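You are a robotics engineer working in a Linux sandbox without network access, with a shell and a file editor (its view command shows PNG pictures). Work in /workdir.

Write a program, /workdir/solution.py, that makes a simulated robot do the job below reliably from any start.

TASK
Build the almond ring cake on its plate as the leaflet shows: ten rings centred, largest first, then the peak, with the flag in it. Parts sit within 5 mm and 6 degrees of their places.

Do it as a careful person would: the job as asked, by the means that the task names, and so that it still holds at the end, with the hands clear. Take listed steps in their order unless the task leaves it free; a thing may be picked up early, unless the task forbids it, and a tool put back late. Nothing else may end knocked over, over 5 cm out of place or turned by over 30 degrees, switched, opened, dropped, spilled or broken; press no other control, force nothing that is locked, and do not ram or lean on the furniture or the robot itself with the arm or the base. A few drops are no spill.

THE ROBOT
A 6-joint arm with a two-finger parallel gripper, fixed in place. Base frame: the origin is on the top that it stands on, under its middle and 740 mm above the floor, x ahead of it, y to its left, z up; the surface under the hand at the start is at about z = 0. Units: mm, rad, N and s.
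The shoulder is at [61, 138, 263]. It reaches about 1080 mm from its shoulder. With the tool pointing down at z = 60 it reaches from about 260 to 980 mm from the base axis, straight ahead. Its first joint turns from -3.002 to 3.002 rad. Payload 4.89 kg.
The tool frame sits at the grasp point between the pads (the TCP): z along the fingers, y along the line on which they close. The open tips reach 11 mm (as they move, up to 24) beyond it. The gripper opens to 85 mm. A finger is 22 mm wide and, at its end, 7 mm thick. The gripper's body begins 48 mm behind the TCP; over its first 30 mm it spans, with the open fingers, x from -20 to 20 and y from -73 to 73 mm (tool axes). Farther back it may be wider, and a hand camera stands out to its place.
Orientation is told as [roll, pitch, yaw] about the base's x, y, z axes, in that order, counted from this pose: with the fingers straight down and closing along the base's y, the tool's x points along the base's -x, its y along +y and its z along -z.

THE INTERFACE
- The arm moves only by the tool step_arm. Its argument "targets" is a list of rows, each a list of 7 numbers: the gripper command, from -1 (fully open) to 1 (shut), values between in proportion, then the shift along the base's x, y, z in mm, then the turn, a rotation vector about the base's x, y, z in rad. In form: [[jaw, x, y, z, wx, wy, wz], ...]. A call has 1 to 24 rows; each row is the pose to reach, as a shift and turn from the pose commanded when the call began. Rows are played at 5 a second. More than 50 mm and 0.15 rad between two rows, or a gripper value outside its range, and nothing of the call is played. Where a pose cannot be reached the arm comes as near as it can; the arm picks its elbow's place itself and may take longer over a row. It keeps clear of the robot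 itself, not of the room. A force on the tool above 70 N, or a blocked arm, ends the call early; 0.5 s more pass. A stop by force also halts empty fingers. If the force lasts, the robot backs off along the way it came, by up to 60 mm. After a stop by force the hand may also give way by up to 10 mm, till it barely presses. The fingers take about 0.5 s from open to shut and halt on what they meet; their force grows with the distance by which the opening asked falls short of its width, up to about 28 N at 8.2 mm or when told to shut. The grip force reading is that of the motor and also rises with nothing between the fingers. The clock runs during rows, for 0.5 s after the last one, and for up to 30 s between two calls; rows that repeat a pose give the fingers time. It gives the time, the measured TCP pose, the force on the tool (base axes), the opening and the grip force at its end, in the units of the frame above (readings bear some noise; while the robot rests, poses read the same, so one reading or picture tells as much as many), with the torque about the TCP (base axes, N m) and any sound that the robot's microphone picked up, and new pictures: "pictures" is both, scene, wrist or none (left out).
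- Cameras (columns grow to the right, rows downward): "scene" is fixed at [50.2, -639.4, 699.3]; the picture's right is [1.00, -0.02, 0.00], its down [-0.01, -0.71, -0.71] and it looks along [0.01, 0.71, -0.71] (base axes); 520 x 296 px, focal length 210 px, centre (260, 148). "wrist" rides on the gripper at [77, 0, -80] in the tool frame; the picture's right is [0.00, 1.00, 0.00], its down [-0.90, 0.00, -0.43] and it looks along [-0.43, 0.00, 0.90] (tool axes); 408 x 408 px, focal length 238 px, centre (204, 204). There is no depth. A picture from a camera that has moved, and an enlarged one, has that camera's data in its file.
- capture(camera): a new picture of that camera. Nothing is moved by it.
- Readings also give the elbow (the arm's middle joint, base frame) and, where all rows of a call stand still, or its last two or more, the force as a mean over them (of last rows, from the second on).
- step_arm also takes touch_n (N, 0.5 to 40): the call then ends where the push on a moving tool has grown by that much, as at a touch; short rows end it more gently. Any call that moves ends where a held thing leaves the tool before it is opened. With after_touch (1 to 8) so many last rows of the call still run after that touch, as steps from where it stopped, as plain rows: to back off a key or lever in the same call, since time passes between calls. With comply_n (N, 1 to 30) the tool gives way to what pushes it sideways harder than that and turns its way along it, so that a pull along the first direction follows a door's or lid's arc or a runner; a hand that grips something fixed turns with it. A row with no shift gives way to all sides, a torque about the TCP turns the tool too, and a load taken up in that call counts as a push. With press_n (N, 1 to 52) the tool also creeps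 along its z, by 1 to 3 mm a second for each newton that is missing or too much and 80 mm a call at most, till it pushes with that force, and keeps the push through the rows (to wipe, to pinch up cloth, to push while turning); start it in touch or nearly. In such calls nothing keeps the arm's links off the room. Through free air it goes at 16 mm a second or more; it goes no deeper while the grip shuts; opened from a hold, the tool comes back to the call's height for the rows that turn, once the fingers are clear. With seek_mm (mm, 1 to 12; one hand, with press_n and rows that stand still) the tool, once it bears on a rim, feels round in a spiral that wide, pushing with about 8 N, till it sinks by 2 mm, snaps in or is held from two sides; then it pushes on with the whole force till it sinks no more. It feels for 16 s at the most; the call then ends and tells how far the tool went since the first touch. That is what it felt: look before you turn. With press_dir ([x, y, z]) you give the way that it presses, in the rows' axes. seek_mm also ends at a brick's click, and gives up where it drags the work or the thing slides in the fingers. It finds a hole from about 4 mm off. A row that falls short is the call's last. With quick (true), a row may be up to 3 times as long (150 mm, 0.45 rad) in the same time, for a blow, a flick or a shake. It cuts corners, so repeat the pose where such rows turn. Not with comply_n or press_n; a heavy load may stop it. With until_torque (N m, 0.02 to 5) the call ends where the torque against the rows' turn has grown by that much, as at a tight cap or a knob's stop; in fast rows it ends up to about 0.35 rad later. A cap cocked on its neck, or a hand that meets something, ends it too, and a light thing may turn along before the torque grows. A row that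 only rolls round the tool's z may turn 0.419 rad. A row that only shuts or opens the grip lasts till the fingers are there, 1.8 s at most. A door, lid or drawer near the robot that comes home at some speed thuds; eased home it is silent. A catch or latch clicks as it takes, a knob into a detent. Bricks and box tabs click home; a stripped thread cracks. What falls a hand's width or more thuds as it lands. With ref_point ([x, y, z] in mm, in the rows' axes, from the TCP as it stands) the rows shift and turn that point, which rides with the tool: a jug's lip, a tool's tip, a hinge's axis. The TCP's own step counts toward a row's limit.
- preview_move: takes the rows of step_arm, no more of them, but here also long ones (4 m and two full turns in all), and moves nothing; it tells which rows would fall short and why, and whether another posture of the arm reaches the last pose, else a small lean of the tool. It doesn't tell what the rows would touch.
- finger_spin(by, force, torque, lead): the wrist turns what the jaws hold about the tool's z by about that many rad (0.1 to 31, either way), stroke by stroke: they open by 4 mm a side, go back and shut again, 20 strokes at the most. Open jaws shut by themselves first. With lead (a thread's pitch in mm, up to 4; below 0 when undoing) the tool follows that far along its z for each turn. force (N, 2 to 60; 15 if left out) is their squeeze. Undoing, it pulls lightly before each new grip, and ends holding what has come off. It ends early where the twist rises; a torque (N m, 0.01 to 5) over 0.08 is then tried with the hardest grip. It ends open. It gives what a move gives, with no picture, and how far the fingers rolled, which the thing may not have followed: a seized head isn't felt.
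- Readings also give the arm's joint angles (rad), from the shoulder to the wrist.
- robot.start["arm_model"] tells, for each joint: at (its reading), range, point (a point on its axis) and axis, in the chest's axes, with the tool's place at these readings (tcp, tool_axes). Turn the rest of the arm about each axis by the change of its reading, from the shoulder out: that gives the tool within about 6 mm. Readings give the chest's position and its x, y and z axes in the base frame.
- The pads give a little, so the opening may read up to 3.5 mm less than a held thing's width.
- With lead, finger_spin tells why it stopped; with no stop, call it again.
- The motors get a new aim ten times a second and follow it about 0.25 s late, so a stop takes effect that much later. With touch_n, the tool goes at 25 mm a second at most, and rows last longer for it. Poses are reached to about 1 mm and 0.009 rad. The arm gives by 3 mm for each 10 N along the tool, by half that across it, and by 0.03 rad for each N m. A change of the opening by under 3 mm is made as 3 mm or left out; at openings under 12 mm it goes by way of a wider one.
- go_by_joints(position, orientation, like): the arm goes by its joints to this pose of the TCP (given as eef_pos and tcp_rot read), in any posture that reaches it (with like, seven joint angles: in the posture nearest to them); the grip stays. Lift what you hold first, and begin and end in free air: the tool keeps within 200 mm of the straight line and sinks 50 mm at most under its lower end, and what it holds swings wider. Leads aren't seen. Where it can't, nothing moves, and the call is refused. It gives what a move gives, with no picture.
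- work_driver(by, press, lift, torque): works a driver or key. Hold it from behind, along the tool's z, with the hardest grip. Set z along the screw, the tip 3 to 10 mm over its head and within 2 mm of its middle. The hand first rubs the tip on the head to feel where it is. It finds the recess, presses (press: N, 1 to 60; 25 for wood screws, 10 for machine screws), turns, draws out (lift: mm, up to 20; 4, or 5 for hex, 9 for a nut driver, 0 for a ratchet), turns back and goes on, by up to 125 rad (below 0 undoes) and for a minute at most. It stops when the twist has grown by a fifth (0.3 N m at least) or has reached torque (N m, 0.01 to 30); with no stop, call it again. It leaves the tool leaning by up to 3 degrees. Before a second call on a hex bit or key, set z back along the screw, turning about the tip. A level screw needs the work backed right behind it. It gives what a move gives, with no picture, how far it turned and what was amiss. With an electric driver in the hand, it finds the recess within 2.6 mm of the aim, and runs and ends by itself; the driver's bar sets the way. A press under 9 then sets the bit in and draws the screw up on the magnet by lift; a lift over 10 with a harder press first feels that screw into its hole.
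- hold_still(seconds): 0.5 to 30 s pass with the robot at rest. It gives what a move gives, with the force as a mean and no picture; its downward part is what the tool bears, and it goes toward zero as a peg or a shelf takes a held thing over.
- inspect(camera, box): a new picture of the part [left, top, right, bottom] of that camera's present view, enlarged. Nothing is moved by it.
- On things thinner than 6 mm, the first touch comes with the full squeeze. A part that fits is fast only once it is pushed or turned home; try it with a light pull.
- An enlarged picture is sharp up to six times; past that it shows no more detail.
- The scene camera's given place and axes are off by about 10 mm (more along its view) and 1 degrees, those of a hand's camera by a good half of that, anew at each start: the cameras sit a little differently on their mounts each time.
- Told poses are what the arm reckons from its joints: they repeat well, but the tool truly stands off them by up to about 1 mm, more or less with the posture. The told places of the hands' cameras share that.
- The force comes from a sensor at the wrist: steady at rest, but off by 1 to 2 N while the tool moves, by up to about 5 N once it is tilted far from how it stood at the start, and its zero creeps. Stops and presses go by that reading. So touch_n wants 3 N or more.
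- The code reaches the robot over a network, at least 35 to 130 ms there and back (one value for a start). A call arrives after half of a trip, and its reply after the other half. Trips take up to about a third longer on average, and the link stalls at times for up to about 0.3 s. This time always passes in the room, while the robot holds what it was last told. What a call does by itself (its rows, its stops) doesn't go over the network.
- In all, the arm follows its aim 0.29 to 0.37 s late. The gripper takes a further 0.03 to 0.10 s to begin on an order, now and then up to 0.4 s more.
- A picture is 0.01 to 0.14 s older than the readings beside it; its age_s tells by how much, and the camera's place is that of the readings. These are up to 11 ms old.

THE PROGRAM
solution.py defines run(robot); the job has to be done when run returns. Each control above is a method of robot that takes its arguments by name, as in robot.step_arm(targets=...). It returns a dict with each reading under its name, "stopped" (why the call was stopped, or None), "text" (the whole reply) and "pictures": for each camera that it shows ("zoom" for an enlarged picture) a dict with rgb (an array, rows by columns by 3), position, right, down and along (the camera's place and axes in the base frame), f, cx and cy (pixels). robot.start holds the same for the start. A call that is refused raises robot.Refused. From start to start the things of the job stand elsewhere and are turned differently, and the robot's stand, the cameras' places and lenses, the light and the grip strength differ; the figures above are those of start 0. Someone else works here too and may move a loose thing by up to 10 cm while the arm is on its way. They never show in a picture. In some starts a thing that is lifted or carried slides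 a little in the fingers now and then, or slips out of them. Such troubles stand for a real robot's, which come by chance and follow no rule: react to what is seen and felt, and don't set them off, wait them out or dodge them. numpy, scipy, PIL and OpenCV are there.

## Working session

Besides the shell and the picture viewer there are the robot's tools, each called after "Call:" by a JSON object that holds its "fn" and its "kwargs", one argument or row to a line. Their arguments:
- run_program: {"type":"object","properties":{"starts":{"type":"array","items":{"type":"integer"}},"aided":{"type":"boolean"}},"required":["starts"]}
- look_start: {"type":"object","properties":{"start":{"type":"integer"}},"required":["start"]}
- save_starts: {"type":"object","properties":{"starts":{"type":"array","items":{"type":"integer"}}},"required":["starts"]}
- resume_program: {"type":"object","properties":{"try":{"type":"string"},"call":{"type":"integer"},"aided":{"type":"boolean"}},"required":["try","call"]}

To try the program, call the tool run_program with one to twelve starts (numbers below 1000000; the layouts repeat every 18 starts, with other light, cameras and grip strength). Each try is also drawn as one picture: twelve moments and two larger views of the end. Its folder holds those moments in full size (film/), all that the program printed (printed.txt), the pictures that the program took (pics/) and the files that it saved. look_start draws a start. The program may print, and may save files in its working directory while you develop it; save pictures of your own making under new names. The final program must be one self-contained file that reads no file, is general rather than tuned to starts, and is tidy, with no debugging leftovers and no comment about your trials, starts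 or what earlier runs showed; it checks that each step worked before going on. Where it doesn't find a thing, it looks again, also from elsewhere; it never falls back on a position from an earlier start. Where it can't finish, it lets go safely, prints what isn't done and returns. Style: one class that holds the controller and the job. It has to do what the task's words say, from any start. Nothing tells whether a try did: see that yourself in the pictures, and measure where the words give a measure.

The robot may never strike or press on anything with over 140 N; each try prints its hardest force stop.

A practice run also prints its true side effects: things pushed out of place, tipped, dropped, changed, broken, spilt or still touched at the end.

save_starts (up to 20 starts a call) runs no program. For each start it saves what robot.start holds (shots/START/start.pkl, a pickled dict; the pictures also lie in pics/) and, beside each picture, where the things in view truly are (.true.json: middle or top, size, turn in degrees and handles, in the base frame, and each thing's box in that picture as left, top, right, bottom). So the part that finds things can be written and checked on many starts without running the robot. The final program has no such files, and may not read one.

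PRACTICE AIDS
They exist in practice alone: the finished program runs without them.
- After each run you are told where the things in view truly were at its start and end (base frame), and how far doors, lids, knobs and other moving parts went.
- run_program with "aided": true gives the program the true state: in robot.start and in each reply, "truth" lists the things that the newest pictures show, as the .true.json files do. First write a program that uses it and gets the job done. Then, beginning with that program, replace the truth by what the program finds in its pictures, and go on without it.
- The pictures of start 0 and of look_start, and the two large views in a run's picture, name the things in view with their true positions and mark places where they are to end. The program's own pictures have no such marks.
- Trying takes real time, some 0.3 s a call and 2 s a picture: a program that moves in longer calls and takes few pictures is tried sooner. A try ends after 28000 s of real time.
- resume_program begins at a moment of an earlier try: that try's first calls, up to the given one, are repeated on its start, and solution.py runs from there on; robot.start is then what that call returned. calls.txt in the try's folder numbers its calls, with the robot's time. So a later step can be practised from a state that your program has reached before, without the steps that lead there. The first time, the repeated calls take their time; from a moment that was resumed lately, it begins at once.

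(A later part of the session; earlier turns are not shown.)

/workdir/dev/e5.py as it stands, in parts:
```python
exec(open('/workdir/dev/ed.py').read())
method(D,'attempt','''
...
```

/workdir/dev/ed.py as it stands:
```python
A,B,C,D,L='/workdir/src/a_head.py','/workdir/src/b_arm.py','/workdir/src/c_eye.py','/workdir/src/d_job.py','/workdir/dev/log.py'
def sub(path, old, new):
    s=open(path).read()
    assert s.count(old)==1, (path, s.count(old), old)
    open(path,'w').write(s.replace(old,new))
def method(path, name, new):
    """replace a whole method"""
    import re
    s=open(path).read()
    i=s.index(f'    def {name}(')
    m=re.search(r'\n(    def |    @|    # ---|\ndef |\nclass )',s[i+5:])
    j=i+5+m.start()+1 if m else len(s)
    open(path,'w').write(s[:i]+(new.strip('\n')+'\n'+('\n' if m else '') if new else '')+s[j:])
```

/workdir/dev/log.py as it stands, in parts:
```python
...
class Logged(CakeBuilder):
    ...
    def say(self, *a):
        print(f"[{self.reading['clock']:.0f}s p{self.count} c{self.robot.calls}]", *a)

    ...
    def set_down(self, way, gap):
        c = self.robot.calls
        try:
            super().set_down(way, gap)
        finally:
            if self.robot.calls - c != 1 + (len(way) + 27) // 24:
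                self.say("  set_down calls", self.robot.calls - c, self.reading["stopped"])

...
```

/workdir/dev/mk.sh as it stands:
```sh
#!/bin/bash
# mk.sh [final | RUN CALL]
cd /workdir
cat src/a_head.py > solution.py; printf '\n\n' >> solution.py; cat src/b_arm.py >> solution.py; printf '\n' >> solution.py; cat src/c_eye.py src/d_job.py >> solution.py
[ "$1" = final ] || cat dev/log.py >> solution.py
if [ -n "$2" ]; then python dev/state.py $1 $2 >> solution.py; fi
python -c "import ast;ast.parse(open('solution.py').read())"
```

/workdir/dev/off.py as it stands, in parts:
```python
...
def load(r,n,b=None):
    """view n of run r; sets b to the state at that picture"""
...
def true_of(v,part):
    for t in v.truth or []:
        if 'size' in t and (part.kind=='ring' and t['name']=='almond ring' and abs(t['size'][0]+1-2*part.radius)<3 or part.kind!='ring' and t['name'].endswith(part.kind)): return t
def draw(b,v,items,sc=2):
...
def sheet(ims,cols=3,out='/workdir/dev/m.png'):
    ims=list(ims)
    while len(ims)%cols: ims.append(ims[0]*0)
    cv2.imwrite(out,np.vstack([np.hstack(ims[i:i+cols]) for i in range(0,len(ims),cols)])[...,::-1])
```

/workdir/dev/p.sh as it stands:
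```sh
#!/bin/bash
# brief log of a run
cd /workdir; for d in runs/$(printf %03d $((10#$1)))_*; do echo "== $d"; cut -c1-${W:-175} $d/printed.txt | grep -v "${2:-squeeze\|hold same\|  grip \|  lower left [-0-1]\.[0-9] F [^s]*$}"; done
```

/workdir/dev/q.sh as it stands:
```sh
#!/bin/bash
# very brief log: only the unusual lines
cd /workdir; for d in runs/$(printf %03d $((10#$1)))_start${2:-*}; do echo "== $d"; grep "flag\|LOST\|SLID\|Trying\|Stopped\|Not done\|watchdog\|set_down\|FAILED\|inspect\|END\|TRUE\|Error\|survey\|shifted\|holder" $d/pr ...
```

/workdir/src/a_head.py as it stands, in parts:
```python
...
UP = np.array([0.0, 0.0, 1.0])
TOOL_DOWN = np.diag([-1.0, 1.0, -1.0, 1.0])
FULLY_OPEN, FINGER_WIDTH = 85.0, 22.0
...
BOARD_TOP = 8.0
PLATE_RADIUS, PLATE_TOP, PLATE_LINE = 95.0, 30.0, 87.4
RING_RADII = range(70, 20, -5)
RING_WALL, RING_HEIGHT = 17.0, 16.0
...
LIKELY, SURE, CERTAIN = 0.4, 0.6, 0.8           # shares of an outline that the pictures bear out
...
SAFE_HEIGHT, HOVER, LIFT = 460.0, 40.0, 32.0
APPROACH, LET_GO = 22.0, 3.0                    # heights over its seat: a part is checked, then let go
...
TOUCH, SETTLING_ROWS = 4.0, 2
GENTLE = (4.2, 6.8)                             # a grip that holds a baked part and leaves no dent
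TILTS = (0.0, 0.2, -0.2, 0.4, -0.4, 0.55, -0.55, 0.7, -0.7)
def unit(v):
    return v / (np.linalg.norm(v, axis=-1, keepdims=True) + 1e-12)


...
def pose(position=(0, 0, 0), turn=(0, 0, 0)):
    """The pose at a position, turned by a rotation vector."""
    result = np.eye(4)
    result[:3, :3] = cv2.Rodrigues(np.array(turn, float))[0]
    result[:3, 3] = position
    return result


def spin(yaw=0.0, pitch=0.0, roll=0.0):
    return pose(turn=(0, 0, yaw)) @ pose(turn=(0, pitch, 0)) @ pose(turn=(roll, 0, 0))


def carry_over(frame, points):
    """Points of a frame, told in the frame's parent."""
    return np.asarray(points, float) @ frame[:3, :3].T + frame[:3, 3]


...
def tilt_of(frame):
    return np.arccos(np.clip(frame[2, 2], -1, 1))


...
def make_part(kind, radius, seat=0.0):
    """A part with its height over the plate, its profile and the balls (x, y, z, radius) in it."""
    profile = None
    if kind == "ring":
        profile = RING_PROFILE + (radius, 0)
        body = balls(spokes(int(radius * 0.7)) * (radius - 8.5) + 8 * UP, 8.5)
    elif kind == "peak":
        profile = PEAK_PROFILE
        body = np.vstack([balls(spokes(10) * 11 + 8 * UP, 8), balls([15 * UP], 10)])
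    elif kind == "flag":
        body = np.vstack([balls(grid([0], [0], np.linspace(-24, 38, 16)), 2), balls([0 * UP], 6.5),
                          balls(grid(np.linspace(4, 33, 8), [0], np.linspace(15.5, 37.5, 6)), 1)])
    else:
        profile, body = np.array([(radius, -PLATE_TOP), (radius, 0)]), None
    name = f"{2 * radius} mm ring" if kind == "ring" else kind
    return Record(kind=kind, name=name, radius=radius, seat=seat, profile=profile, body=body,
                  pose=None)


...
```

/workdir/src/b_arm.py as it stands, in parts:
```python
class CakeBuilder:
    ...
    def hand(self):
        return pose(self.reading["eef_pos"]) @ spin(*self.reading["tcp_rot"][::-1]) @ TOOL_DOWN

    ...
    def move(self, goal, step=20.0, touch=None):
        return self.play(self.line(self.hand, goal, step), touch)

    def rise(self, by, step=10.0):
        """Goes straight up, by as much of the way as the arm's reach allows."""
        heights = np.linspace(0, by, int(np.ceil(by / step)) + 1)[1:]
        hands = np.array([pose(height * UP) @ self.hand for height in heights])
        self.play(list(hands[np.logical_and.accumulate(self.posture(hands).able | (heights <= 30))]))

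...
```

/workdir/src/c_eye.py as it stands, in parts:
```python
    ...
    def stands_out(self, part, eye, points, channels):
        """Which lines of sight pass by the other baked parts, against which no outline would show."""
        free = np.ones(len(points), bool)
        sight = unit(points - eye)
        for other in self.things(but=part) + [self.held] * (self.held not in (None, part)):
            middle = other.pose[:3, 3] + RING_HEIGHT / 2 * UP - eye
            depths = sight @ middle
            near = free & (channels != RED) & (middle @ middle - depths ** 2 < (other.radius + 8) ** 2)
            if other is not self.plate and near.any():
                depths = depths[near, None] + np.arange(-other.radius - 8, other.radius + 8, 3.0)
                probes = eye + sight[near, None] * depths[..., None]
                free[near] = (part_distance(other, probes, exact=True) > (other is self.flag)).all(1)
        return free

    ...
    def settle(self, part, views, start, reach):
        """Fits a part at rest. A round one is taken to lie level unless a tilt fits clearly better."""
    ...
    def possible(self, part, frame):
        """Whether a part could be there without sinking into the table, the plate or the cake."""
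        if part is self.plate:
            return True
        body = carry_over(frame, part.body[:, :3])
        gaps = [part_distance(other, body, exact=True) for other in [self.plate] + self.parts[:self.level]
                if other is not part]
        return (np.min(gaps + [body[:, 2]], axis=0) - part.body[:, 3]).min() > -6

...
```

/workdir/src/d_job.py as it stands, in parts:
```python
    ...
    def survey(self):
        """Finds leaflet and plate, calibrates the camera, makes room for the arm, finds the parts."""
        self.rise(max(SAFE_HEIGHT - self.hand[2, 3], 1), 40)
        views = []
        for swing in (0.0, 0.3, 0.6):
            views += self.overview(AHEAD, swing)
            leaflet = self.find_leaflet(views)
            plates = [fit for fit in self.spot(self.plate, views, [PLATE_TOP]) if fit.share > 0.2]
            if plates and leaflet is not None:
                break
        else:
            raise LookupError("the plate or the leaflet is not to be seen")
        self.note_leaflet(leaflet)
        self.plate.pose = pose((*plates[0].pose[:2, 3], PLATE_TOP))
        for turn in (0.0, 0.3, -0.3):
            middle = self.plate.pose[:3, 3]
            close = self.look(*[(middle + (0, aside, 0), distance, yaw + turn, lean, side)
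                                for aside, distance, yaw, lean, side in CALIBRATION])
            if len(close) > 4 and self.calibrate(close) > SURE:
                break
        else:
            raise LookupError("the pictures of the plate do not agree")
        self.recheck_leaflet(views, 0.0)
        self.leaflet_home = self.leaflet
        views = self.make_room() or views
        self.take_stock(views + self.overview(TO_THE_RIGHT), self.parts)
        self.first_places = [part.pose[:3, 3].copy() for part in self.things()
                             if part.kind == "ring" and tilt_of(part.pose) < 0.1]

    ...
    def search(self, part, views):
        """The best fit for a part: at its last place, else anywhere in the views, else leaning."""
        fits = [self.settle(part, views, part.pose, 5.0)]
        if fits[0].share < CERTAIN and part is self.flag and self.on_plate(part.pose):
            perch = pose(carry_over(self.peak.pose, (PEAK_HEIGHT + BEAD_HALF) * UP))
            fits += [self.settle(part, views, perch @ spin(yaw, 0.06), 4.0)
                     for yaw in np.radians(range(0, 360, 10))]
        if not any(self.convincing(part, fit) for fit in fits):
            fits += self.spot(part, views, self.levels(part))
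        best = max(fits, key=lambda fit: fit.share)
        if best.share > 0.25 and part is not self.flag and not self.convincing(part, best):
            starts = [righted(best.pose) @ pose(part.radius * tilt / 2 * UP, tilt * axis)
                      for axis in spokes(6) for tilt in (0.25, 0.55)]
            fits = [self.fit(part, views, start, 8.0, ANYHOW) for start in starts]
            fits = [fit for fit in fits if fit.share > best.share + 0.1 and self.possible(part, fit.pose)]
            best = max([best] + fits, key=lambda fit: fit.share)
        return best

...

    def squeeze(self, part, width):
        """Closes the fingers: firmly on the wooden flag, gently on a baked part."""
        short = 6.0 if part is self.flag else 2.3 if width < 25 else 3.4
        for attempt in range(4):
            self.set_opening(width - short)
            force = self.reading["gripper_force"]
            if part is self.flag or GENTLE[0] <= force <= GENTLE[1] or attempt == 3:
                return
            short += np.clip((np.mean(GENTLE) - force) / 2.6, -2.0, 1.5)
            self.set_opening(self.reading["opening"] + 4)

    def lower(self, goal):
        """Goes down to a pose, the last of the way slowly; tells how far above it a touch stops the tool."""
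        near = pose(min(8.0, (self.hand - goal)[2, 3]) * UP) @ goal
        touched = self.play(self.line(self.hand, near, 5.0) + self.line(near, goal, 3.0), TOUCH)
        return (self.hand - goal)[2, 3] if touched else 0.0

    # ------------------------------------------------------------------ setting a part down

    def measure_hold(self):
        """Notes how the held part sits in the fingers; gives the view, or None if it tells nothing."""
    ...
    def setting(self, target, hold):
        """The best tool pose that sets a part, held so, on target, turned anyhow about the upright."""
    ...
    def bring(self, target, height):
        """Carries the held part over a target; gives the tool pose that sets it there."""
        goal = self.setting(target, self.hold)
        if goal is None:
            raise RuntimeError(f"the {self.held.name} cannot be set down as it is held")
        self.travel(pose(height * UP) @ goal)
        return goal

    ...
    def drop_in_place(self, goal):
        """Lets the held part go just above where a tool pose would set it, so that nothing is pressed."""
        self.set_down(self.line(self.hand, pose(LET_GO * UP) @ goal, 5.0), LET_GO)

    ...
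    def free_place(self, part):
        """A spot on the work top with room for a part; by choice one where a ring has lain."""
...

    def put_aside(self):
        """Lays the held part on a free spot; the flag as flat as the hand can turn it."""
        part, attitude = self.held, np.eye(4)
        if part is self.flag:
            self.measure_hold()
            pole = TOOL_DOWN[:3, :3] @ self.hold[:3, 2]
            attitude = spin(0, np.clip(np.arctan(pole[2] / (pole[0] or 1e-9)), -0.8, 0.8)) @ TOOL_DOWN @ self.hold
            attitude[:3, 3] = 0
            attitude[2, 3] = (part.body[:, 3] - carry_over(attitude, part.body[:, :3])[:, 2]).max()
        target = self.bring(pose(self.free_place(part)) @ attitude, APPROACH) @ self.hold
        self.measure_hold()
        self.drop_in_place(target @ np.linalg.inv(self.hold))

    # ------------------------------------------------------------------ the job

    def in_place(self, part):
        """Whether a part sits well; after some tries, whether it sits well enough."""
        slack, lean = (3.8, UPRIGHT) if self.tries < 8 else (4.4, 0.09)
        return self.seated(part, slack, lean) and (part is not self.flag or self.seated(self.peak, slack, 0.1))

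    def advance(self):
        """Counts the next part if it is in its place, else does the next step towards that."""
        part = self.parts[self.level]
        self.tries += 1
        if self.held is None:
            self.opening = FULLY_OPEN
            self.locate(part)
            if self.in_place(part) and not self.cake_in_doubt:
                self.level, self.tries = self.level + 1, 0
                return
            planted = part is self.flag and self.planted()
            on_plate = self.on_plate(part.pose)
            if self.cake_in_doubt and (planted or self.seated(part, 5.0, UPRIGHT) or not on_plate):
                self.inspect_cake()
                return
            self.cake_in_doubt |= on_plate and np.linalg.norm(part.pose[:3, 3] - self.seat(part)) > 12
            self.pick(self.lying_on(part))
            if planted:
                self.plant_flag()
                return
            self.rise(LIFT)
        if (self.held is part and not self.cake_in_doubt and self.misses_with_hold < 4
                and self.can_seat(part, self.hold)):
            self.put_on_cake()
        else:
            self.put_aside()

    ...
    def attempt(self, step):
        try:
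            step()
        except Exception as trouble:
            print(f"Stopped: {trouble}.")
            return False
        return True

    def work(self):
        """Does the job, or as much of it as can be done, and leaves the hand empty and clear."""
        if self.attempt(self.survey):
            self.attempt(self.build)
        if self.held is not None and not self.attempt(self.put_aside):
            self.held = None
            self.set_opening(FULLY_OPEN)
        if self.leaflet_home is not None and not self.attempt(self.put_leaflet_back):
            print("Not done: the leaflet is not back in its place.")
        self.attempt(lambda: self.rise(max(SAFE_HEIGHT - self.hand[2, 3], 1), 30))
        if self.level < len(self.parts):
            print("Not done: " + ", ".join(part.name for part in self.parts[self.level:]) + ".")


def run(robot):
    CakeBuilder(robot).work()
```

```bash
cd /workdir; cut -c1-200 runs/031_start21/printed.txt | head -60; grep -il "dent" runs/*/* 2>/dev/null | head
```

```text
[51s p12 c27] shift leaflet 72 [386.1 195.  133. ] 50.0 limit -0.72 true [385.0, 199.0, 133.0] 50.0 0
[99s p16 c47] shifted [432.3 250.4 133. ] 50.0 limit -3.14 true [432.0, 254.0, 133.0] 50.0 0
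[112s p19 c53] survey 14s mount [4.8 5.2 4.4] [-9.9 -9.   2.5] plate [557.5   6.8  14.7] t0.0 err[ 0.5 -0.2 -0.3] T0 leaflet [429.6 252.6   0. ] missing []
[129s p21 c57] look 140 mm ring n1 share 0.88/384 [ 369.2 -383.9   15. ] t0.1 err[ 1.2  0.1 -1. ] T0 seat-off 
[129s p21 c57]   grip 140 mm ring cost 0.0 angles [-74.4   0.   -0.1  -0.6] room 48
[136s p22 c60]   lower left 0.0 [ 0.2  0.3 -0.1] F [-0.1, 0.8, -0.4] 
[145s p22 c67]   squeeze w18.2 asked 17.5 18.8 2.9 calls 7
[150s p23 c70]   hold SLID [ 0.3 -0.3  8.3] 2deg n19 share 0.65/94 [ 512.3 -163.4   38.8] t2.2 err[ 1.3 -0.4 -2.2] T5 | was 0.3 err[ 0.8 -0.8  6.1] T5 F 3.5
[153s p23 c71]   LOST 140 mm ring [490.8, -88.8, 85.4] stopped in row 6: the held thing left the tool; the commanded pose is now the measured one None 16.8
Trying again: the 140 mm ring slipped out of the fingers.
[167s p26 c78] look 140 mm ring n26 share 0.72/572 [ 529.6 -132.    13.8] t5.7 err[ 0.6  0.  -0.2] T5 seat-off [-15.5 -62.4   0. ]
[167s p26 c78]   close look FAILED 140 mm ring
[184s p30 c86] look 140 mm ring n32 share 0.63/354 [940.3 195.8  -1.1] t10.0 err[411.3 327.8 -15.1] T5 seat-off 
[184s p30 c86]   close look FAILED 140 mm ring
[241s p39 c106] look 140 mm ring n52 share 0.57/336 [932.1 192.7  -3.5] t20.9 err[403.1 324.7 -17.5] T5 seat-off 
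[241s p39 c106]   close look FAILED 140 mm ring
[300s p48 c127] look 140 mm ring n40 share 0.62/328 [941.7 196.1   1.5] t8.1 err[412.7 328.1 -12.5] T5 seat-off 
[300s p48 c127]   close look FAILED 140 mm ring
[358s p57 c147] look 140 mm ring n38 share 0.61/331 [941.4 195.4   2. ] t8.1 err[412.4 327.4 -12. ] T5 seat-off 
[381s p61 c156] inspect 0 -> 0 
[381s p61 c156]    offs 
[390s p63 c160] look 140 mm ring n38 share 0.61/328 [941.6 195.5   2. ] t8.2 err[412.6 327.5 -12. ] T5 seat-off 
[390s p63 c160]   close look FAILED 140 mm ring
[403s p67 c168] look 140 mm ring n38 share 0.59/348 [931.4 197.1  -0.8] t14.6 err[402.4 329.1 -14.8] T5 seat-off 
[403s p67 c168]   close look FAILED 140 mm ring
[458s p76 c188] look 140 mm ring n41 share 0.57/294 [931.7 192.7  -2.5] t20.1 err[402.7 324.7 -16.5] T5 seat-off 
[458s p76 c188]   close look FAILED 140 mm ring
[516s p85 c209] look 140 mm ring n42 share 0.61/328 [941.5 195.9   1.8] t7.7 err[412.5 327.9 -12.2] T5 seat-off 
[516s p85 c209]   close look FAILED 140 mm ring
[574s p94 c230] look 140 mm ring n37 share 0.59/330 [940.3 192.9   1.3] t11.4 err[411.3 324.9 -12.7] T5 seat-off 
[574s p94 c230]   close look FAILED 140 mm ring
  File "solution.py", line 1609, in advance
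    super().advance()
    ~~~~~~~~~~~~~~~^^
  File "solution.py", line 1416, in advance
    self.locate(part)
    ~~~~~~~~~~~^^^^^^
  File "solution.py", line 1126, in locate
    raise LookupError(f"the {part.name} is not to be found")
LookupError: the 140 mm ring is not to be found

Stopped: the 140 mm ring is not to be found.
[574s p94 c231] shift leaflet -72 [432.3 250.4 133. ] 50.0 limit -3.14
[620s p98 c250] shifted [385.7 195.9 133. ] 50.0 limit -0.72 true [385.0, 200.0, 133.0] 50.0 0
Not done: 140 mm ring, 130 mm ring, 120 mm ring, 110 mm ring, 100 mm ring, 90 mm ring, 80 mm ring, 70 mm ring, 60 mm ring, 50 mm ring, peak, flag.
[622s p98 c251] END level 0 cpu 108
TRUE off/z/tilt 143/-24/5 420/-38/0 469/-56/6 287/-70/0 277/-86/0 402/-102/0 274/-118/0 247/-134/0 211/-150/0 187/-166/0 238/-182/0 172/-207/92
runs/005_start0/held2119.pkl
runs/009_start0/solution.py
runs/009_start0/v093.pkl
runs/009_start1/solution.py
runs/009_start1/v032.pkl
runs/009_start10/solution.py
runs/015_start13/solution.py
runs/016_start13/solution.py
runs/017_start13/solution.py
runs/019_start13/solution.py
```

```bash
cd /workdir; cat dev/state.py; cat dev/x2.py | head -30; sed -n 55,70p runs/031_start21/calls.txt
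cat > solution.py <<'E'
import numpy as np
def run(robot):
    def so(o, rows=2):
        r = robot.step_arm(targets=[[1 - 2 * o / 85] + [0.0] * 6] * rows)
        return r
    def show(tag, r):
        print(tag, r["opening"], r["gripper_force"], r["contact_force"])
    show("start", robot.start)
    for asked in (18.5, 18.0, 17.5, 17.0, 16.5, 16.0, 17.5, 17.5, 17.5, 17.0, 17.0, 17.0, 16.5, 16.5, 16.5):
        r = so(asked)
        a = [(r["opening"], r["gripper_force"])]
        for _ in range(3):
            r = robot.hold_still(seconds=0.5)
            a.append((r["opening"], r["gripper_force"]))
        print(asked, a, r["contact_force"])
        r = so(r["opening"] + 4)
        print("    open", r["opening"], r["gripper_force"])
    print("small steps")
    for asked in (19, 18.5, 18, 17.5, 17, 16.5, 16, 15.5, 15, 14.5, 14):
        show(asked, so(asked))
    show("shut", so(0, 5))
    show("shut", so(0, 5))
    show("open", so(35, 5))
    robot.step_arm(targets=[[1 - 2 * 35 / 85, 0, 0, z, 0, 0, 0] for z in (20, 40, 80, 120, 120)])
    robot.capture(camera="wrist")
E
```

```text
import sys,pickle,base64,os
run,call=sys.argv[1],int(sys.argv[2])
st=pickle.load(open(f'/workdir/runs/{run}/s{call:04d}.pkl','rb'))
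if 'start' not in st:
    s=int(run.split('start')[-1]); s0=pickle.load(open(f'/workdir/shots/{s if os.path.exists(f"/workdir/shots/{s}") else s%18}/start.pkl','rb'))
    st['start']={k:s0[k] for k in ('arm_model','chest position')}
print(f"STATE = '{base64.b64encode(pickle.dumps(st)).decode()}'")
def experiment(self):
    self.put_leaflet_back=lambda:None
    def truth(tag):
        self.truth=self.robot.capture(camera="scene")["truth"]
        f,p,q=self.true_of(self.flag),self.true_of(self.peak),self.true_of(self.plate)
        print('>>>',tag,'flag',f['centre'],f['yaw'],'TILT',f['tilt'],'peak',np.array(p['centre'])-q['centre'],p['tilt'])
    CakeBuilder.build(self)
    truth('built')
    for k in range(4):
        self.level=11; self.tries=0
        self.opening=FULLY_OPEN
        self.pick(self.flag)
        now=self.hand@self.hold
        spoil=now@pose((2.5,[0,2,-2,3,0][k],3),(0,0.1,0))@spin([0.6,0.6,0.6,0.6,0.5][k])
        self.set_down(self.line(self.hand,spoil@np.linalg.inv(self.hold),1.0),3)
        truth('spoiled')
        self.tries=0
        while self.level==11 and self.tries<5:
            self.advance()
        truth('fixed')
    self.robot.hold_still(seconds=30)
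    truth('later')
Logged.build=experiment
55 125.8 s capture
56 129.4 s step_arm
57 129.4 s capture
58 132.4 s step_arm
59 132.5 s capture
60 135.7 s step_arm
61 137.4 s step_arm
62 138.6 s step_arm
63 139.9 s step_arm
64 141.3 s step_arm
65 142.6 s step_arm
66 143.8 s step_arm
67 145.2 s step_arm
68 147.1 s step_arm
69 150.5 s step_arm
70 150.5 s capture
```

Call:
{"fn": "resume_program", "kwargs": {
  "try": "031_start21",
  "call": 60
}}

```text
start 21: the program ran to its end; ended at 245 s after 91 calls; force stops 0; side effects: none; picture: runs/032_start21/film.png
truly, at the start (base frame, mm): footed cake plate middle [557.0, 7.0, 15.0], turned 39.0 degrees; almond ring middle [368.0, -384.0, 16.0], turned 92.0 degrees; almond ring middle [935.0, 194.0, 16.0], turned -161.0 degrees; almond ring middle [185.0, -277.0, 14.0], turned -61.0 degrees; almond ring middle [541.0, -278.0, 16.0], turned -80.0 degrees; almond ring middle [834.0, 33.0, 16.0], turned -107.0 degrees; almond ring middle [827.0, 307.0, 16.0], turned 40.0 degrees; almond ring middle [780.0, 168.0, 16.0], turned 40.0 degrees; almond ring middle [408.0, -188.0, 16.0], turned 45.0 degrees; almond ring middle [362.0, -70.0, 16.0], turned 59.0 degrees; almond ring middle [720.0, 102.0, 16.0], turned 50.0 degrees; almond peak middle [696.0, 202.0, 21.0], turned -54.0 degrees; cake flag middle [699.0, 121.0, 22.0], turned -14.0 degrees; ring cake leaflet middle [385.0, 199.0, 133.0], turned 50.0 degrees; left cooling board middle [391.0, -241.0, 4.0], turned 45.0 degrees
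truly, at the end (base frame, mm): footed cake plate middle [557.0, 7.0, 15.0], turned 39.0 degrees; almond ring middle [369.0, -384.0, 16.0], turned 92.0 degrees; almond ring middle [185.0, -277.0, 14.0], turned -61.0 degrees; almond ring middle [408.0, -188.0, 16.0], turned 45.0 degrees; left cooling board middle [391.0, -241.0, 4.0], turned 45.0 degrees
start 31.9 0.0 [-0.1, 0.8, -0.4]
18.5 [(19.2, 0.6), (19.2, 0.6), (19.2, 0.5), (19.2, 0.7)] [-0.3, 0.5, -0.3]
    open 23.2 0.0
18.0 [(18.8, 2.2), (18.8, 2.2), (18.8, 2.1), (18.8, 2.7)] [0.1, 0.7, -0.3]
    open 22.8 0.0
17.5 [(18.8, 4.1), (18.8, 4.7), (18.8, 4.2), (18.8, 4.6)] [-0.1, 0.6, -0.2]
    open 22.3 0.3
17.0 [(18.8, 4.8), (18.8, 4.6), (18.8, 4.6), (18.8, 5.0)] [-0.1, 1.0, 0.0]
    open 22.3 0.0
16.5 [(18.8, 6.2), (18.8, 6.2), (18.8, 5.8), (18.8, 6.5)] [0.0, 0.5, -0.3]
    open 22.3 0.0
16.0 [(18.4, 8.0), (18.4, 8.0), (18.4, 8.3), (18.4, 8.3)] [-0.1, 0.7, -0.4]
    open 22.1 0.1
17.5 [(18.8, 3.4), (18.8, 3.0), (18.8, 3.7), (18.8, 3.9)] [-0.1, 0.5, 0.1]
    open 22.8 0.2
17.5 [(18.8, 5.0), (18.8, 4.5), (18.8, 4.5), (18.8, 4.0)] [0.0, 0.6, 0.0]
    open 22.3 0.0
17.5 [(18.8, 3.7), (18.8, 3.2), (18.8, 3.0), (18.8, 3.0)] [-0.3, 0.6, -0.2]
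    open 22.8 0.0
17.0 [(18.8, 4.4), (18.8, 4.1), (18.8, 4.4), (18.8, 4.7)] [0.2, 0.5, -0.2]
    open 22.3 0.1
17.0 [(18.8, 5.4), (18.8, 4.4), (18.8, 4.7), (18.8, 4.9)] [0.0, 0.7, -0.1]
    open 22.3 0.1
17.0 [(18.8, 4.9), (18.8, 5.0), (18.8, 4.8), (18.8, 4.5)] [-0.3, 0.6, -0.1]
    open 22.3 0.1
16.5 [(18.8, 6.1), (18.8, 5.9), (18.8, 6.0), (18.8, 6.1)] [0.1, 0.7, -0.1]
    open 22.3 0.0
16.5 [(18.8, 6.3), (18.8, 6.4), (18.8, 6.1), (18.8, 6.1)] [-0.3, 0.9, -0.4]
    open 23.2 0.2
16.5 [(18.8, 5.9), (18.8, 6.6), (18.8, 6.5), (18.8, 6.0)] [0.1, 0.8, -0.2]
    open 23.6 0.0
small steps
19 19.2 0.1 [-0.1, 0.7, -0.2]
18.5 19.2 0.1 [0.1, 0.8, -0.3]
18 19.2 0.1 [-0.1, 0.8, -0.2]
17.5 18.8 5.5 [0.1, 0.4, -0.2]
17 18.8 5.5 [0.1, 0.6, -0.1]
16.5 18.8 4.8 [0.0, 0.5, 0.1]
16 18.4 5.9 [0.1, 0.8, 0.0]
15.5 18.4 9.7 [0.0, 0.8, -0.2]
15 18.4 12.2 [-0.3, 0.6, -0.1]
14.5 18.4 11.4 [0.1, 0.7, -0.3]
14 18.4 14.6 [0.1, 0.7, -0.4]
shut 18.0 25.1 [-0.1, 0.8, -0.4]
shut 18.0 24.4 [0.1, 0.9, -0.3]
open 35.2 0.0 [0.1, 0.7, -0.2]
```

```bash
cd /workdir; cat > dev/t1.py <<'E'
exec(open('/workdir/dev/off.py').read())
ims=[]
for n in (24,25,26):
    b,v=load('031_start21',n)
    ims.append(draw(b,v,[],1))
b,v=load('031_start21',26)
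print([ (t['name'],t.get('size'),t.get('centre')) for t in v.truth if 'plate' in t['name'] or 'board' in t['name']])
sheet([cv2.resize(i,None,fx=1.4,fy=1.4) for i in ims])
E
python dev/t1.py
```

```text
[('footed cake plate', [190.0, 190.0, 30.0], [558.0, 8.0, 15.0]), ('right cooling board', [310.0, 340.0, 28.0], [822.0, 157.0, 14.0]), ('left cooling board', [310.0, 340.0, 8.0], [391.0, -241.0, 4.0])]
```

View /workdir/dev/m.png

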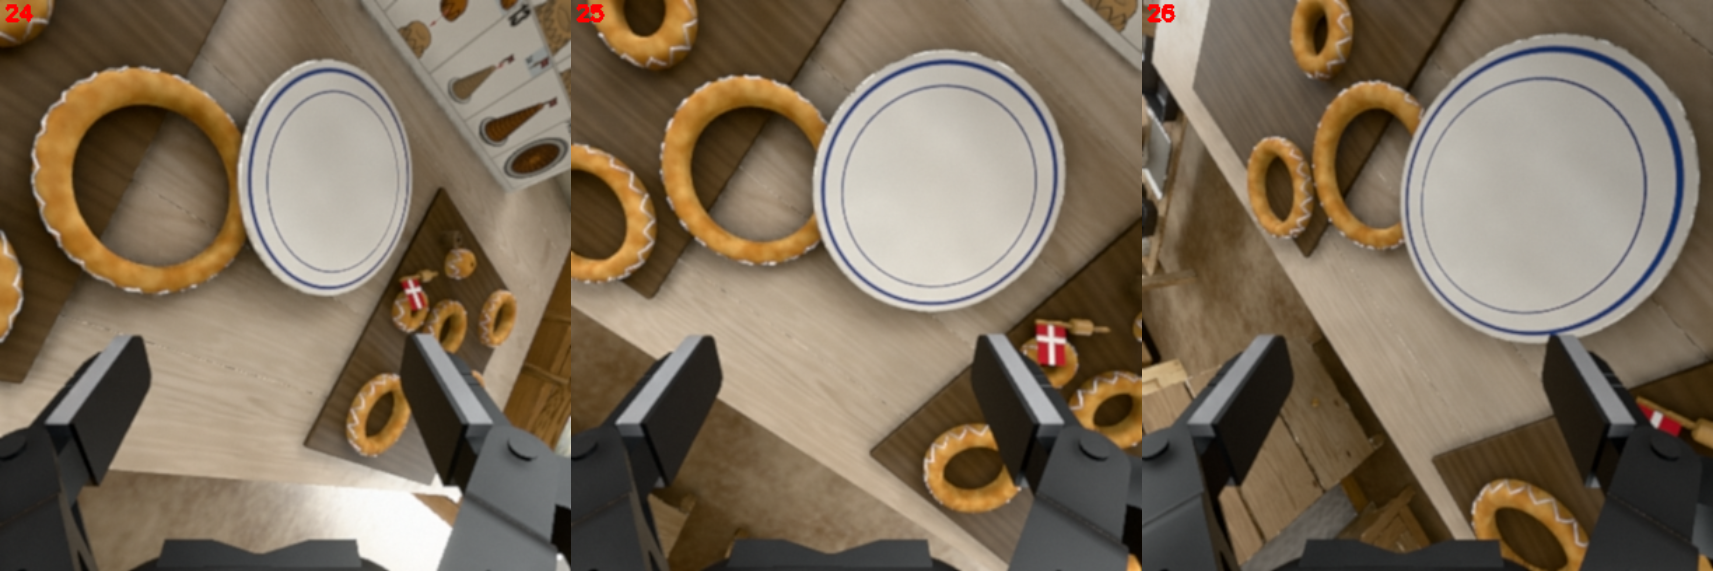

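```bash
cd /workdir; cp -r src src_v4; cat > dev/e1.py <<'E'
exec(open('/workdir/dev/ed.py').read())
sub(A,'GENTLE = (4.2, 6.8)  ','GENTLE = (4.5, 7.0)  ')
sub(A,'''        profile, body = np.array([(radius, -PLATE_TOP), (radius, 0)]), None''','''        profile, body = PLATE_PROFILE, None''')
sub(A,'''RING_RADII = range''','''PLATE_PROFILE = np.array([(40, -PLATE_TOP), (40, -6), (PLATE_RADIUS, -4), (PLATE_RADIUS, 0)])
RING_RADII = range''')
method(D,'squeeze','''
    def squeeze(self, part, width):
        """Closes the fingers: firmly on the wooden flag, gently on a baked part."""
        short = 6.0 if part is self.flag else 1.9 if width < 25 else 3.4
        for attempts_left in range(5, -1, -1):
            self.set_opening(width - short)
            force = self.reading["gripper_force"]
            if part is self.flag or GENTLE[0] <= force <= GENTLE[1] or not attempts_left:
                return
            short += np.clip((np.mean(GENTLE) - force) / 3.3, -1.5, 1.5)
            self.set_opening(self.reading["opening"] + 4)

    def lift(self):
        """Lifts the part just taken; one that lies under the plate's rim is drawn out first."""
        body = carry_over(self.hand @ self.hold, self.held.body[:, :3]) - self.plate.pose[:3, 3]
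        under = (PLATE_RADIUS + self.held.body[:, 3] - np.hypot(body[:, 0], body[:, 1]))[body[:, 2] < -3]
        if under.max(initial=-99) > -2:
            self.move(pose(unit(body.mean(0) * (1, 1, 0)) * (under.max() + 5) + 2 * UP) @ self.hand, 4.0, 2 * TOUCH)
        self.rise(LIFT)
''')
sub(D,'''                return
            self.rise(LIFT)
        if (self.held''','''                return
            self.lift()
        if (self.held''')
sub(C,'''        """Which lines of sight pass by the other baked parts, against which no outline would show."""
        free = np.ones(len(points), bool)
        sight = unit(points - eye)
''','''        """Which lines of sight pass by the other baked parts, and do not end under the plate."""
        free = np.ones(len(points), bool)
        sight = unit(points - eye)
        if part is not self.plate:
            top = self.plate.pose[:3, 3] - eye
            crossings = sight * top[2] / np.minimum(sight[:, 2:], -0.01)
            free = (points[:, 2] > PLATE_TOP - 4) | (np.linalg.norm(crossings - top, axis=1) > PLATE_RADIUS)
''')
sub(C,'''- part.body[:, 3]).min() > -6''','''- part.body[:, 3]).min() > -4.5''')
sub(D,'''        fits = [self.settle(part, views, part.pose, 5.0)]
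        if fits[0].share < CERTAIN and''','''        fits = [self.settle(part, views, part.pose, 5.0)]
        fits[0].share *= self.possible(part, fits[0].pose)
        if fits[0].share < CERTAIN and''')
method(D,'put_aside','''
    def put_aside(self):
        """Lays the held part on a free spot; the flag as flat as the hand can turn it."""
        part, attitudes = self.held, [np.eye(4)]
        if part is self.flag:
            self.measure_hold()
            attitudes = [spin(0, lean) @ TOOL_DOWN @ self.hold for lean in np.linspace(-0.8, 0.8, 17)]
            for attitude in attitudes:
                attitude[:3, 3] = 0
                attitude[2, 3] = (part.body[:, 3] - carry_over(attitude, part.body[:, :3])[:, 2]).max()
        place = pose(self.free_place(part))
        targets = [place @ attitude for attitude in sorted(attitudes, key=lambda each: abs(each[2, 2]))]
        target = next((each for each in targets if self.setting(each, self.hold) is not None), targets[0])
        target = self.bring(target, APPROACH) @ self.hold
        self.measure_hold()
        self.drop_in_place(target @ np.linalg.inv(self.hold))

    def let_go_by_feel(self):
        """Lowers the hand till it touches something, and opens it."""
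        self.held = None
        self.move(pose((BOARD_TOP + FULLY_OPEN / 3 - self.hand[2, 3]) * UP) @ self.hand, 5.0, TOUCH)
        self.set_opening(self.reading["opening"] + 12)

    def clear_hand(self):
        self.rise(max(SAFE_HEIGHT - self.hand[2, 3], 1), 30)
''')
method(D,'work','''
    def work(self):
        """Does the job, or as much of it as can be done, and leaves the hand empty and clear."""
        if self.attempt(self.survey):
            self.attempt(self.build)
        if self.held is not None and not self.attempt(self.put_aside):
            self.attempt(self.let_go_by_feel)
        self.attempt(self.clear_hand)
        if self.leaflet_home is not None and not self.attempt(self.put_leaflet_back):
            print("Not done: the leaflet is not back in its place.")
        self.attempt(self.clear_hand)
        if self.level < len(self.parts):
            print("Not done: " + ", ".join(part.name for part in self.parts[self.level:]) + ".")

''')
sub(D,'''        self.rise(max(SAFE_HEIGHT - self.hand[2, 3], 1), 40)
        views = []''','''        self.clear_hand()
        views = []''')
sub(L,'''        c = self.robot.calls
        super().squeeze(part, width)
        self.say("  squeeze", f"w{width:.1f} asked {self.opening:.1f}", self.reading["opening"], self.reading["gripper_force"], "calls", self.robot.calls - c)
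''','''        self.forces = []
        super().squeeze(part, width)
        self.say("  squeeze", f"w{width:.1f} asked {self.opening:.1f}", self.reading["opening"], self.forces[::2])

    forces = []

    def set_opening(self, *a):
        super().set_opening(*a)
        self.forces.append(self.reading["gripper_force"])
''')
E
python dev/e1.py; tail -22 src/d_job.py; dev/mk.sh 031_start21 72
cat > dev/t1.py <<'E'
exec(open('/workdir/dev/off.py').read())
b,v=load('031_start21',24)
vs=[load('031_start21',n,b)[1] for n in (24,25,26)]
p=b.parts[0]; f=b.search(p,vs); print(f.share,f.seen,carry_over(f.pose,8*UP),np.degrees(tilt_of(f.pose)),true_of(vs[0],p)['centre'])
vs=[load('031_start21',n,b)[1] for n in (62,63)]
p=b.parts[0]; f=b.search(p,vs); print(f.share,f.seen,carry_over(f.pose,8*UP),np.degrees(tilt_of(f.pose)))
E
python dev/t1.py
```

```text
            step()
        except Exception as trouble:
            print(f"Stopped: {trouble}.")
            return False
        return True

    def work(self):
        """Does the job, or as much of it as can be done, and leaves the hand empty and clear."""
        if self.attempt(self.survey):
            self.attempt(self.build)
        if self.held is not None and not self.attempt(self.put_aside):
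            self.attempt(self.let_go_by_feel)
        self.attempt(self.clear_hand)
        if self.leaflet_home is not None and not self.attempt(self.put_leaflet_back):
            print("Not done: the leaflet is not back in its place.")
        self.attempt(self.clear_hand)
        if self.level < len(self.parts):
            print("Not done: " + ", ".join(part.name for part in self.parts[self.level:]) + ".")


def run(robot):
    CakeBuilder(robot).work()
0.8768577494692145 471 [ 529.6 -132.    13.8] 5.59672852998717 [529.0, -132.0, 14.0]
0.5331125827814569 302 [934.6 200.6  12.8] 6.998715468761172
```

```bash
cd /workdir; cat > dev/e1.py <<'E'
exec(open('/workdir/dev/ed.py').read())
sub(D,'''        if self.held is not None and not self.attempt(self.put_aside):
            self.attempt(self.let_go_by_feel)
''','''        for release in (self.put_aside, self.let_go_by_feel):
            if self.held is not None:
                self.attempt(release)
''')
E
python dev/e1.py; dev/mk.sh 031_start21 72
```

```text
(no output)
```

Call:
{"fn": "resume_program", "kwargs": {
  "try": "031_start21",
  "call": 72,
  "aided": true
}}

```text
start 21: the program ran to its end; ended at 899 s after 360 calls; force stops 0; side effects: none; picture: runs/033_start21/film.png
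truly, at the start (base frame, mm): footed cake plate middle [557.0, 7.0, 15.0], turned 39.0 degrees; almond ring middle [368.0, -384.0, 16.0], turned 92.0 degrees; almond ring middle [935.0, 194.0, 16.0], turned -161.0 degrees; almond ring middle [185.0, -277.0, 14.0], turned -61.0 degrees; almond ring middle [541.0, -278.0, 16.0], turned -80.0 degrees; almond ring middle [834.0, 33.0, 16.0], turned -107.0 degrees; almond ring middle [827.0, 307.0, 16.0], turned 40.0 degrees; almond ring middle [780.0, 168.0, 16.0], turned 40.0 degrees; almond ring middle [408.0, -188.0, 16.0], turned 45.0 degrees; almond ring middle [362.0, -70.0, 16.0], turned 59.0 degrees; almond ring middle [720.0, 102.0, 16.0], turned 50.0 degrees; almond peak middle [696.0, 202.0, 21.0], turned -54.0 degrees; cake flag middle [699.0, 121.0, 22.0], turned -14.0 degrees; ring cake leaflet middle [385.0, 199.0, 133.0], turned 50.0 degrees; left cooling board middle [391.0, -241.0, 4.0], turned 45.0 degrees
truly, at the end (base frame, mm): footed cake plate middle [557.0, 7.0, 15.0], turned 39.0 degrees; almond ring middle [557.0, 6.0, 38.0], turned 119.0 degrees; almond ring middle [557.0, 7.0, 54.0], turned 119.0 degrees; almond ring middle [557.0, 6.0, 70.0], turned -30.0 degrees; almond ring middle [557.0, 7.0, 86.0], turned -59.0 degrees; almond ring middle [558.0, 6.0, 102.0], turned -116.0 degrees; almond ring middle [557.0, 7.0, 118.0], turned 21.0 degrees; almond ring middle [558.0, 7.0, 134.0], turned 30.0 degrees; almond ring middle [557.0, 6.0, 150.0], turned 65.0 degrees; almond ring middle [558.0, 6.0, 166.0], turned 83.0 degrees; almond ring middle [557.0, 7.0, 182.0], turned 41.0 degrees; almond peak middle [557.0, 7.0, 203.0], turned -64.0 degrees; cake flag middle [548.0, -3.0,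 229.0], turned -132.0 degrees; ring cake leaflet middle [388.0, 201.0, 133.0], turned 50.0 degrees
3 -0.4] T0 seat-off [-0.3  0.5 -0.1]
[680s p121 c339] look peak n31 share 0.63/176 [696.3 202.6  20.2] t4.7 err[ 0.3  0.6 -0.8] T0 seat-off 
[680s p121 c339]   grip peak cost 0.1 angles [ 6.1 -0.1 -0.1 -6.1] room 37
[686s p122 c342]   lower left 0.0 [0.  0.1 0.1] F [-1.1, 0.3, 0.2] 
[688s p122 c343]   squeeze w38.0 asked 34.6 36.0 [5.3]
[692s p123 c346]   hold same n1 share 0.92/50 [647.7  96.1  51.3] t1.0 err[ 0.7  0.1 -0.7] T2 | was 0.2 err[-0.3  0.1 -1.2] T2 F 4.5
[697s p124 c348]   hover same 0.76/444 [558.    6.8 224.3] t0.3 err[ 0.   0.8 -1.7] T2
[713s p127 c356] look peak n1 share 0.82/109 [557.1   7.  202.6] t0.1 err[ 0.1  0.  -0.4] T0 seat-off [-0.5  0.2  0.3]
[724s p129 c361] look flag n1 share 0.92/250 [ 546.4 -297.5   12.2] t92.4 err[0.4 0.5 0.2] T90 seat-off 
[724s p129 c361]   holder None
[724s p129 c361]   grip flag cost 0.2 angles [-44.    0.   -0.   72.8] room 44
[732s p130 c364]   lower left 0.0 [-0.1  0.2 -0.1] F [-0.3, -0.1, 0.1] 
[733s p130 c365]   squeeze w13.0 asked 7.0 12.8 [19.4]
[737s p131 c368]   hold SLID [ 0.3 -0.1 -0.2] 2deg n1 share 0.96/99 [ 558.4 -161.8   43.8] t90.1 err[ 0.4 -0.8 -0.2] T90 | was 92.3 err[ 0.4 -0.6  0.4] T90 F 19.6
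[747s p132 c371]   hover same 0.92/887 [544.    1.7 258. ] t0.1 err[ 0.   0.7 -0. ] T0
[747s p132 c371]   mouth True [ 0.5 -0.5] headroom 6.1
[778s p136 c383] look flag n37 share 0.85/350 [547.3  -6.2 227.8] t5.2 err[ 0.3 -0.2 -0.2] T5 seat-off [-0.3 -2.   0.7]
[778s p136 c383]   peak [557.5   6.9 202.3] t0.0 err[-0.5  0.9 -0.7] T0 off [-0.1  0.1  0. ] bead [ 1.6  1.2 32.6]
[778s p136 c383]   grip flag cost 2.3 angles [ -15.1    0.    -0.  -117.2] room 20
[790s p136 c386]   lower left 0.0 [ 0.  -0.3  0. ] F [-0.5, 0.7, -0.3] 
[792s p136 c387]   squeeze w13.0 asked 7.0 12.8 [19.1]
[824s p140 c399] look flag n37 share 0.83/348 [548.1  -2.6 228.7] t0.2 err[ 0.1  0.4 -0.3] T0 seat-off [0.1 1.2 0.2]
[824s p140 c399]   peak [557.4   7.9 202.2] t0.0 err[ 0.4  0.9 -0.8] T0 off [-0.2  1.1 -0.1] bead [-0.3  0.1 32.3]
[848s p144 c408] inspect 12 -> 12 0.90/383 0.85/97 0.72/68 0.40/65 0.55/65 0.48/64 0.52/87 0.53/87 0.58/84 0.54/81 0.50/92 0.56/247
[848s p144 c408]    offs 0.2 0.3 0.9 0.1 0.7 0.9 0.7 0.3 0.3 0.2 1.3 1.7
[851s p144 c410] shift leaflet -72 [432.3 250.4 133. ] 50.0 limit -3.14
[897s p148 c429] shifted [386.3 195.4 133. ] 50.0 limit -0.72 true [388.0, 201.0, 133.0] 50.0 0
[899s p148 c430] END level 12 cpu 22
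TRUE off/z/tilt 1/0/0 0/0/0 1/0/0 0/0/0 1/0/0 0/0/0 1/0/0 1/0/0 1/0/0 0/0/0 0/0/0 1/0/0
```

```bash
cd /workdir; dev/q.sh 33; grep squeeze runs/033*/printed.txt | cut -d' ' -f7- | tr '\n' '|'
```

```text
== runs/033_start21
[201s p32 c92] inspect 0 -> 0 
[580s p101 c287]   hover SLID 0.47/417 [557.    7.2 188.1] t0.2 err[-0.   0.2  1.1] T1
Trying again: the 60 mm ring has slid in the fingers.
[652s p115 c325]   hold SLID [-0.5  0.  -1.8] 0deg n1 share 0.93/109 [720.5 103.6  47.5] t0.3 err[ 0.5  0.6 -0.5] T0 | was 0.7 err[-0.2  0.5 -2.3] T0 F 4.5
[724s p129 c361] look flag n1 share 0.92/250 [ 546.4 -297.5   12.2] t92.4 err[0.4 0.5 0.2] T90 seat-off 
[724s p129 c361]   holder None
[737s p131 c368]   hold SLID [ 0.3 -0.1 -0.2] 2deg n1 share 0.96/99 [ 558.4 -161.8   43.8] t90.1 err[ 0.4 -0.8 -0.2] T90 | was 92.3 err[ 0.4 -0.6  0.4] T90 F 19.6
[778s p136 c383] look flag n37 share 0.85/350 [547.3  -6.2 227.8] t5.2 err[ 0.3 -0.2 -0.2] T5 seat-off [-0.3 -2.   0.7]
[824s p140 c399] look flag n37 share 0.83/348 [548.1  -2.6 228.7] t0.2 err[ 0.1  0.4 -0.3] T0 seat-off [0.1 1.2 0.2]
[848s p144 c408] inspect 12 -> 12 0.90/383 0.85/97 0.72/68 0.40/65 0.55/65 0.48/64 0.52/87 0.53/87 0.58/84 0.54/81 0.50/92 0.56/247
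[897s p148 c429] shifted [386.3 195.4 133. ] 50.0 limit -0.72 true [388.0, 201.0, 133.0] 50.0 0
[899s p148 c430] END level 12 cpu 22
TRUE off/z/tilt 1/0/0 0/0/0 1/0/0 0/0/0 1/0/0 0/0/0 1/0/0 1/0/0 1/0/0 0/0/0 0/0/0 1/0/0
w18.2 asked 16.5 18.8 [8.4, 3.8, 6.0]|w18.3 asked 16.4 18.8 [6.0]|w18.4 asked 16.5 18.4 [6.6]|w18.6 asked 16.7 18.8 [6.0]|w18.9 asked 16.5 18.8 [4.3, 6.3]|w19.3 asked 16.8 18.8 [3.8, 6.2]|w19.8 asked 17.9 19.9 [5.9]|w70.0 asked 65.3 66.8 [1.3, 4.7]|w60.0 asked 56.6 59.2 [6.1]|w13.0 asked 7.0 12.8 [18.8]|w50.0 asked 46.6 48.4 [4.9]|w38.0 asked 34.6 36.0 [5.3]|w13.0 asked 7.0 12.8 [19.4]|w13.0 asked 7.0 12.8 [19.1]|
```

```bash
cd /workdir; cat > dev/e1.py <<'E'
exec(open('/workdir/dev/ed.py').read())
sub(L,'''def run(robot):
''','''def run(robot):
    import contextlib
    with open("log.txt", "w", buffering=1) as log, contextlib.redirect_stdout(log):
        logged_run(robot)


def logged_run(robot):
''')
E
python dev/e1.py; sed -i 's/printed.txt/log.txt/' dev/p.sh dev/q.sh; dev/mk.sh
cat > dev/r.sh <<'E'
#!/bin/bash
# shortest log: troubles and the verdict
cd /workdir; for d in runs/$(printf %03d $((10#$1)))_start${2:-*}; do echo "== $d"; grep "LOST\|Trying\|Stopped\|Not done\|watchdog\|set_down\|FAILED\|END\|TRUE\|Error\|missing \['" $d/log.txt | cut -c1-${W:-130} | uniq -c | sed 's/^ *1 //'; done
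E
chmod +x dev/r.sh
```

```text
(no output)
```

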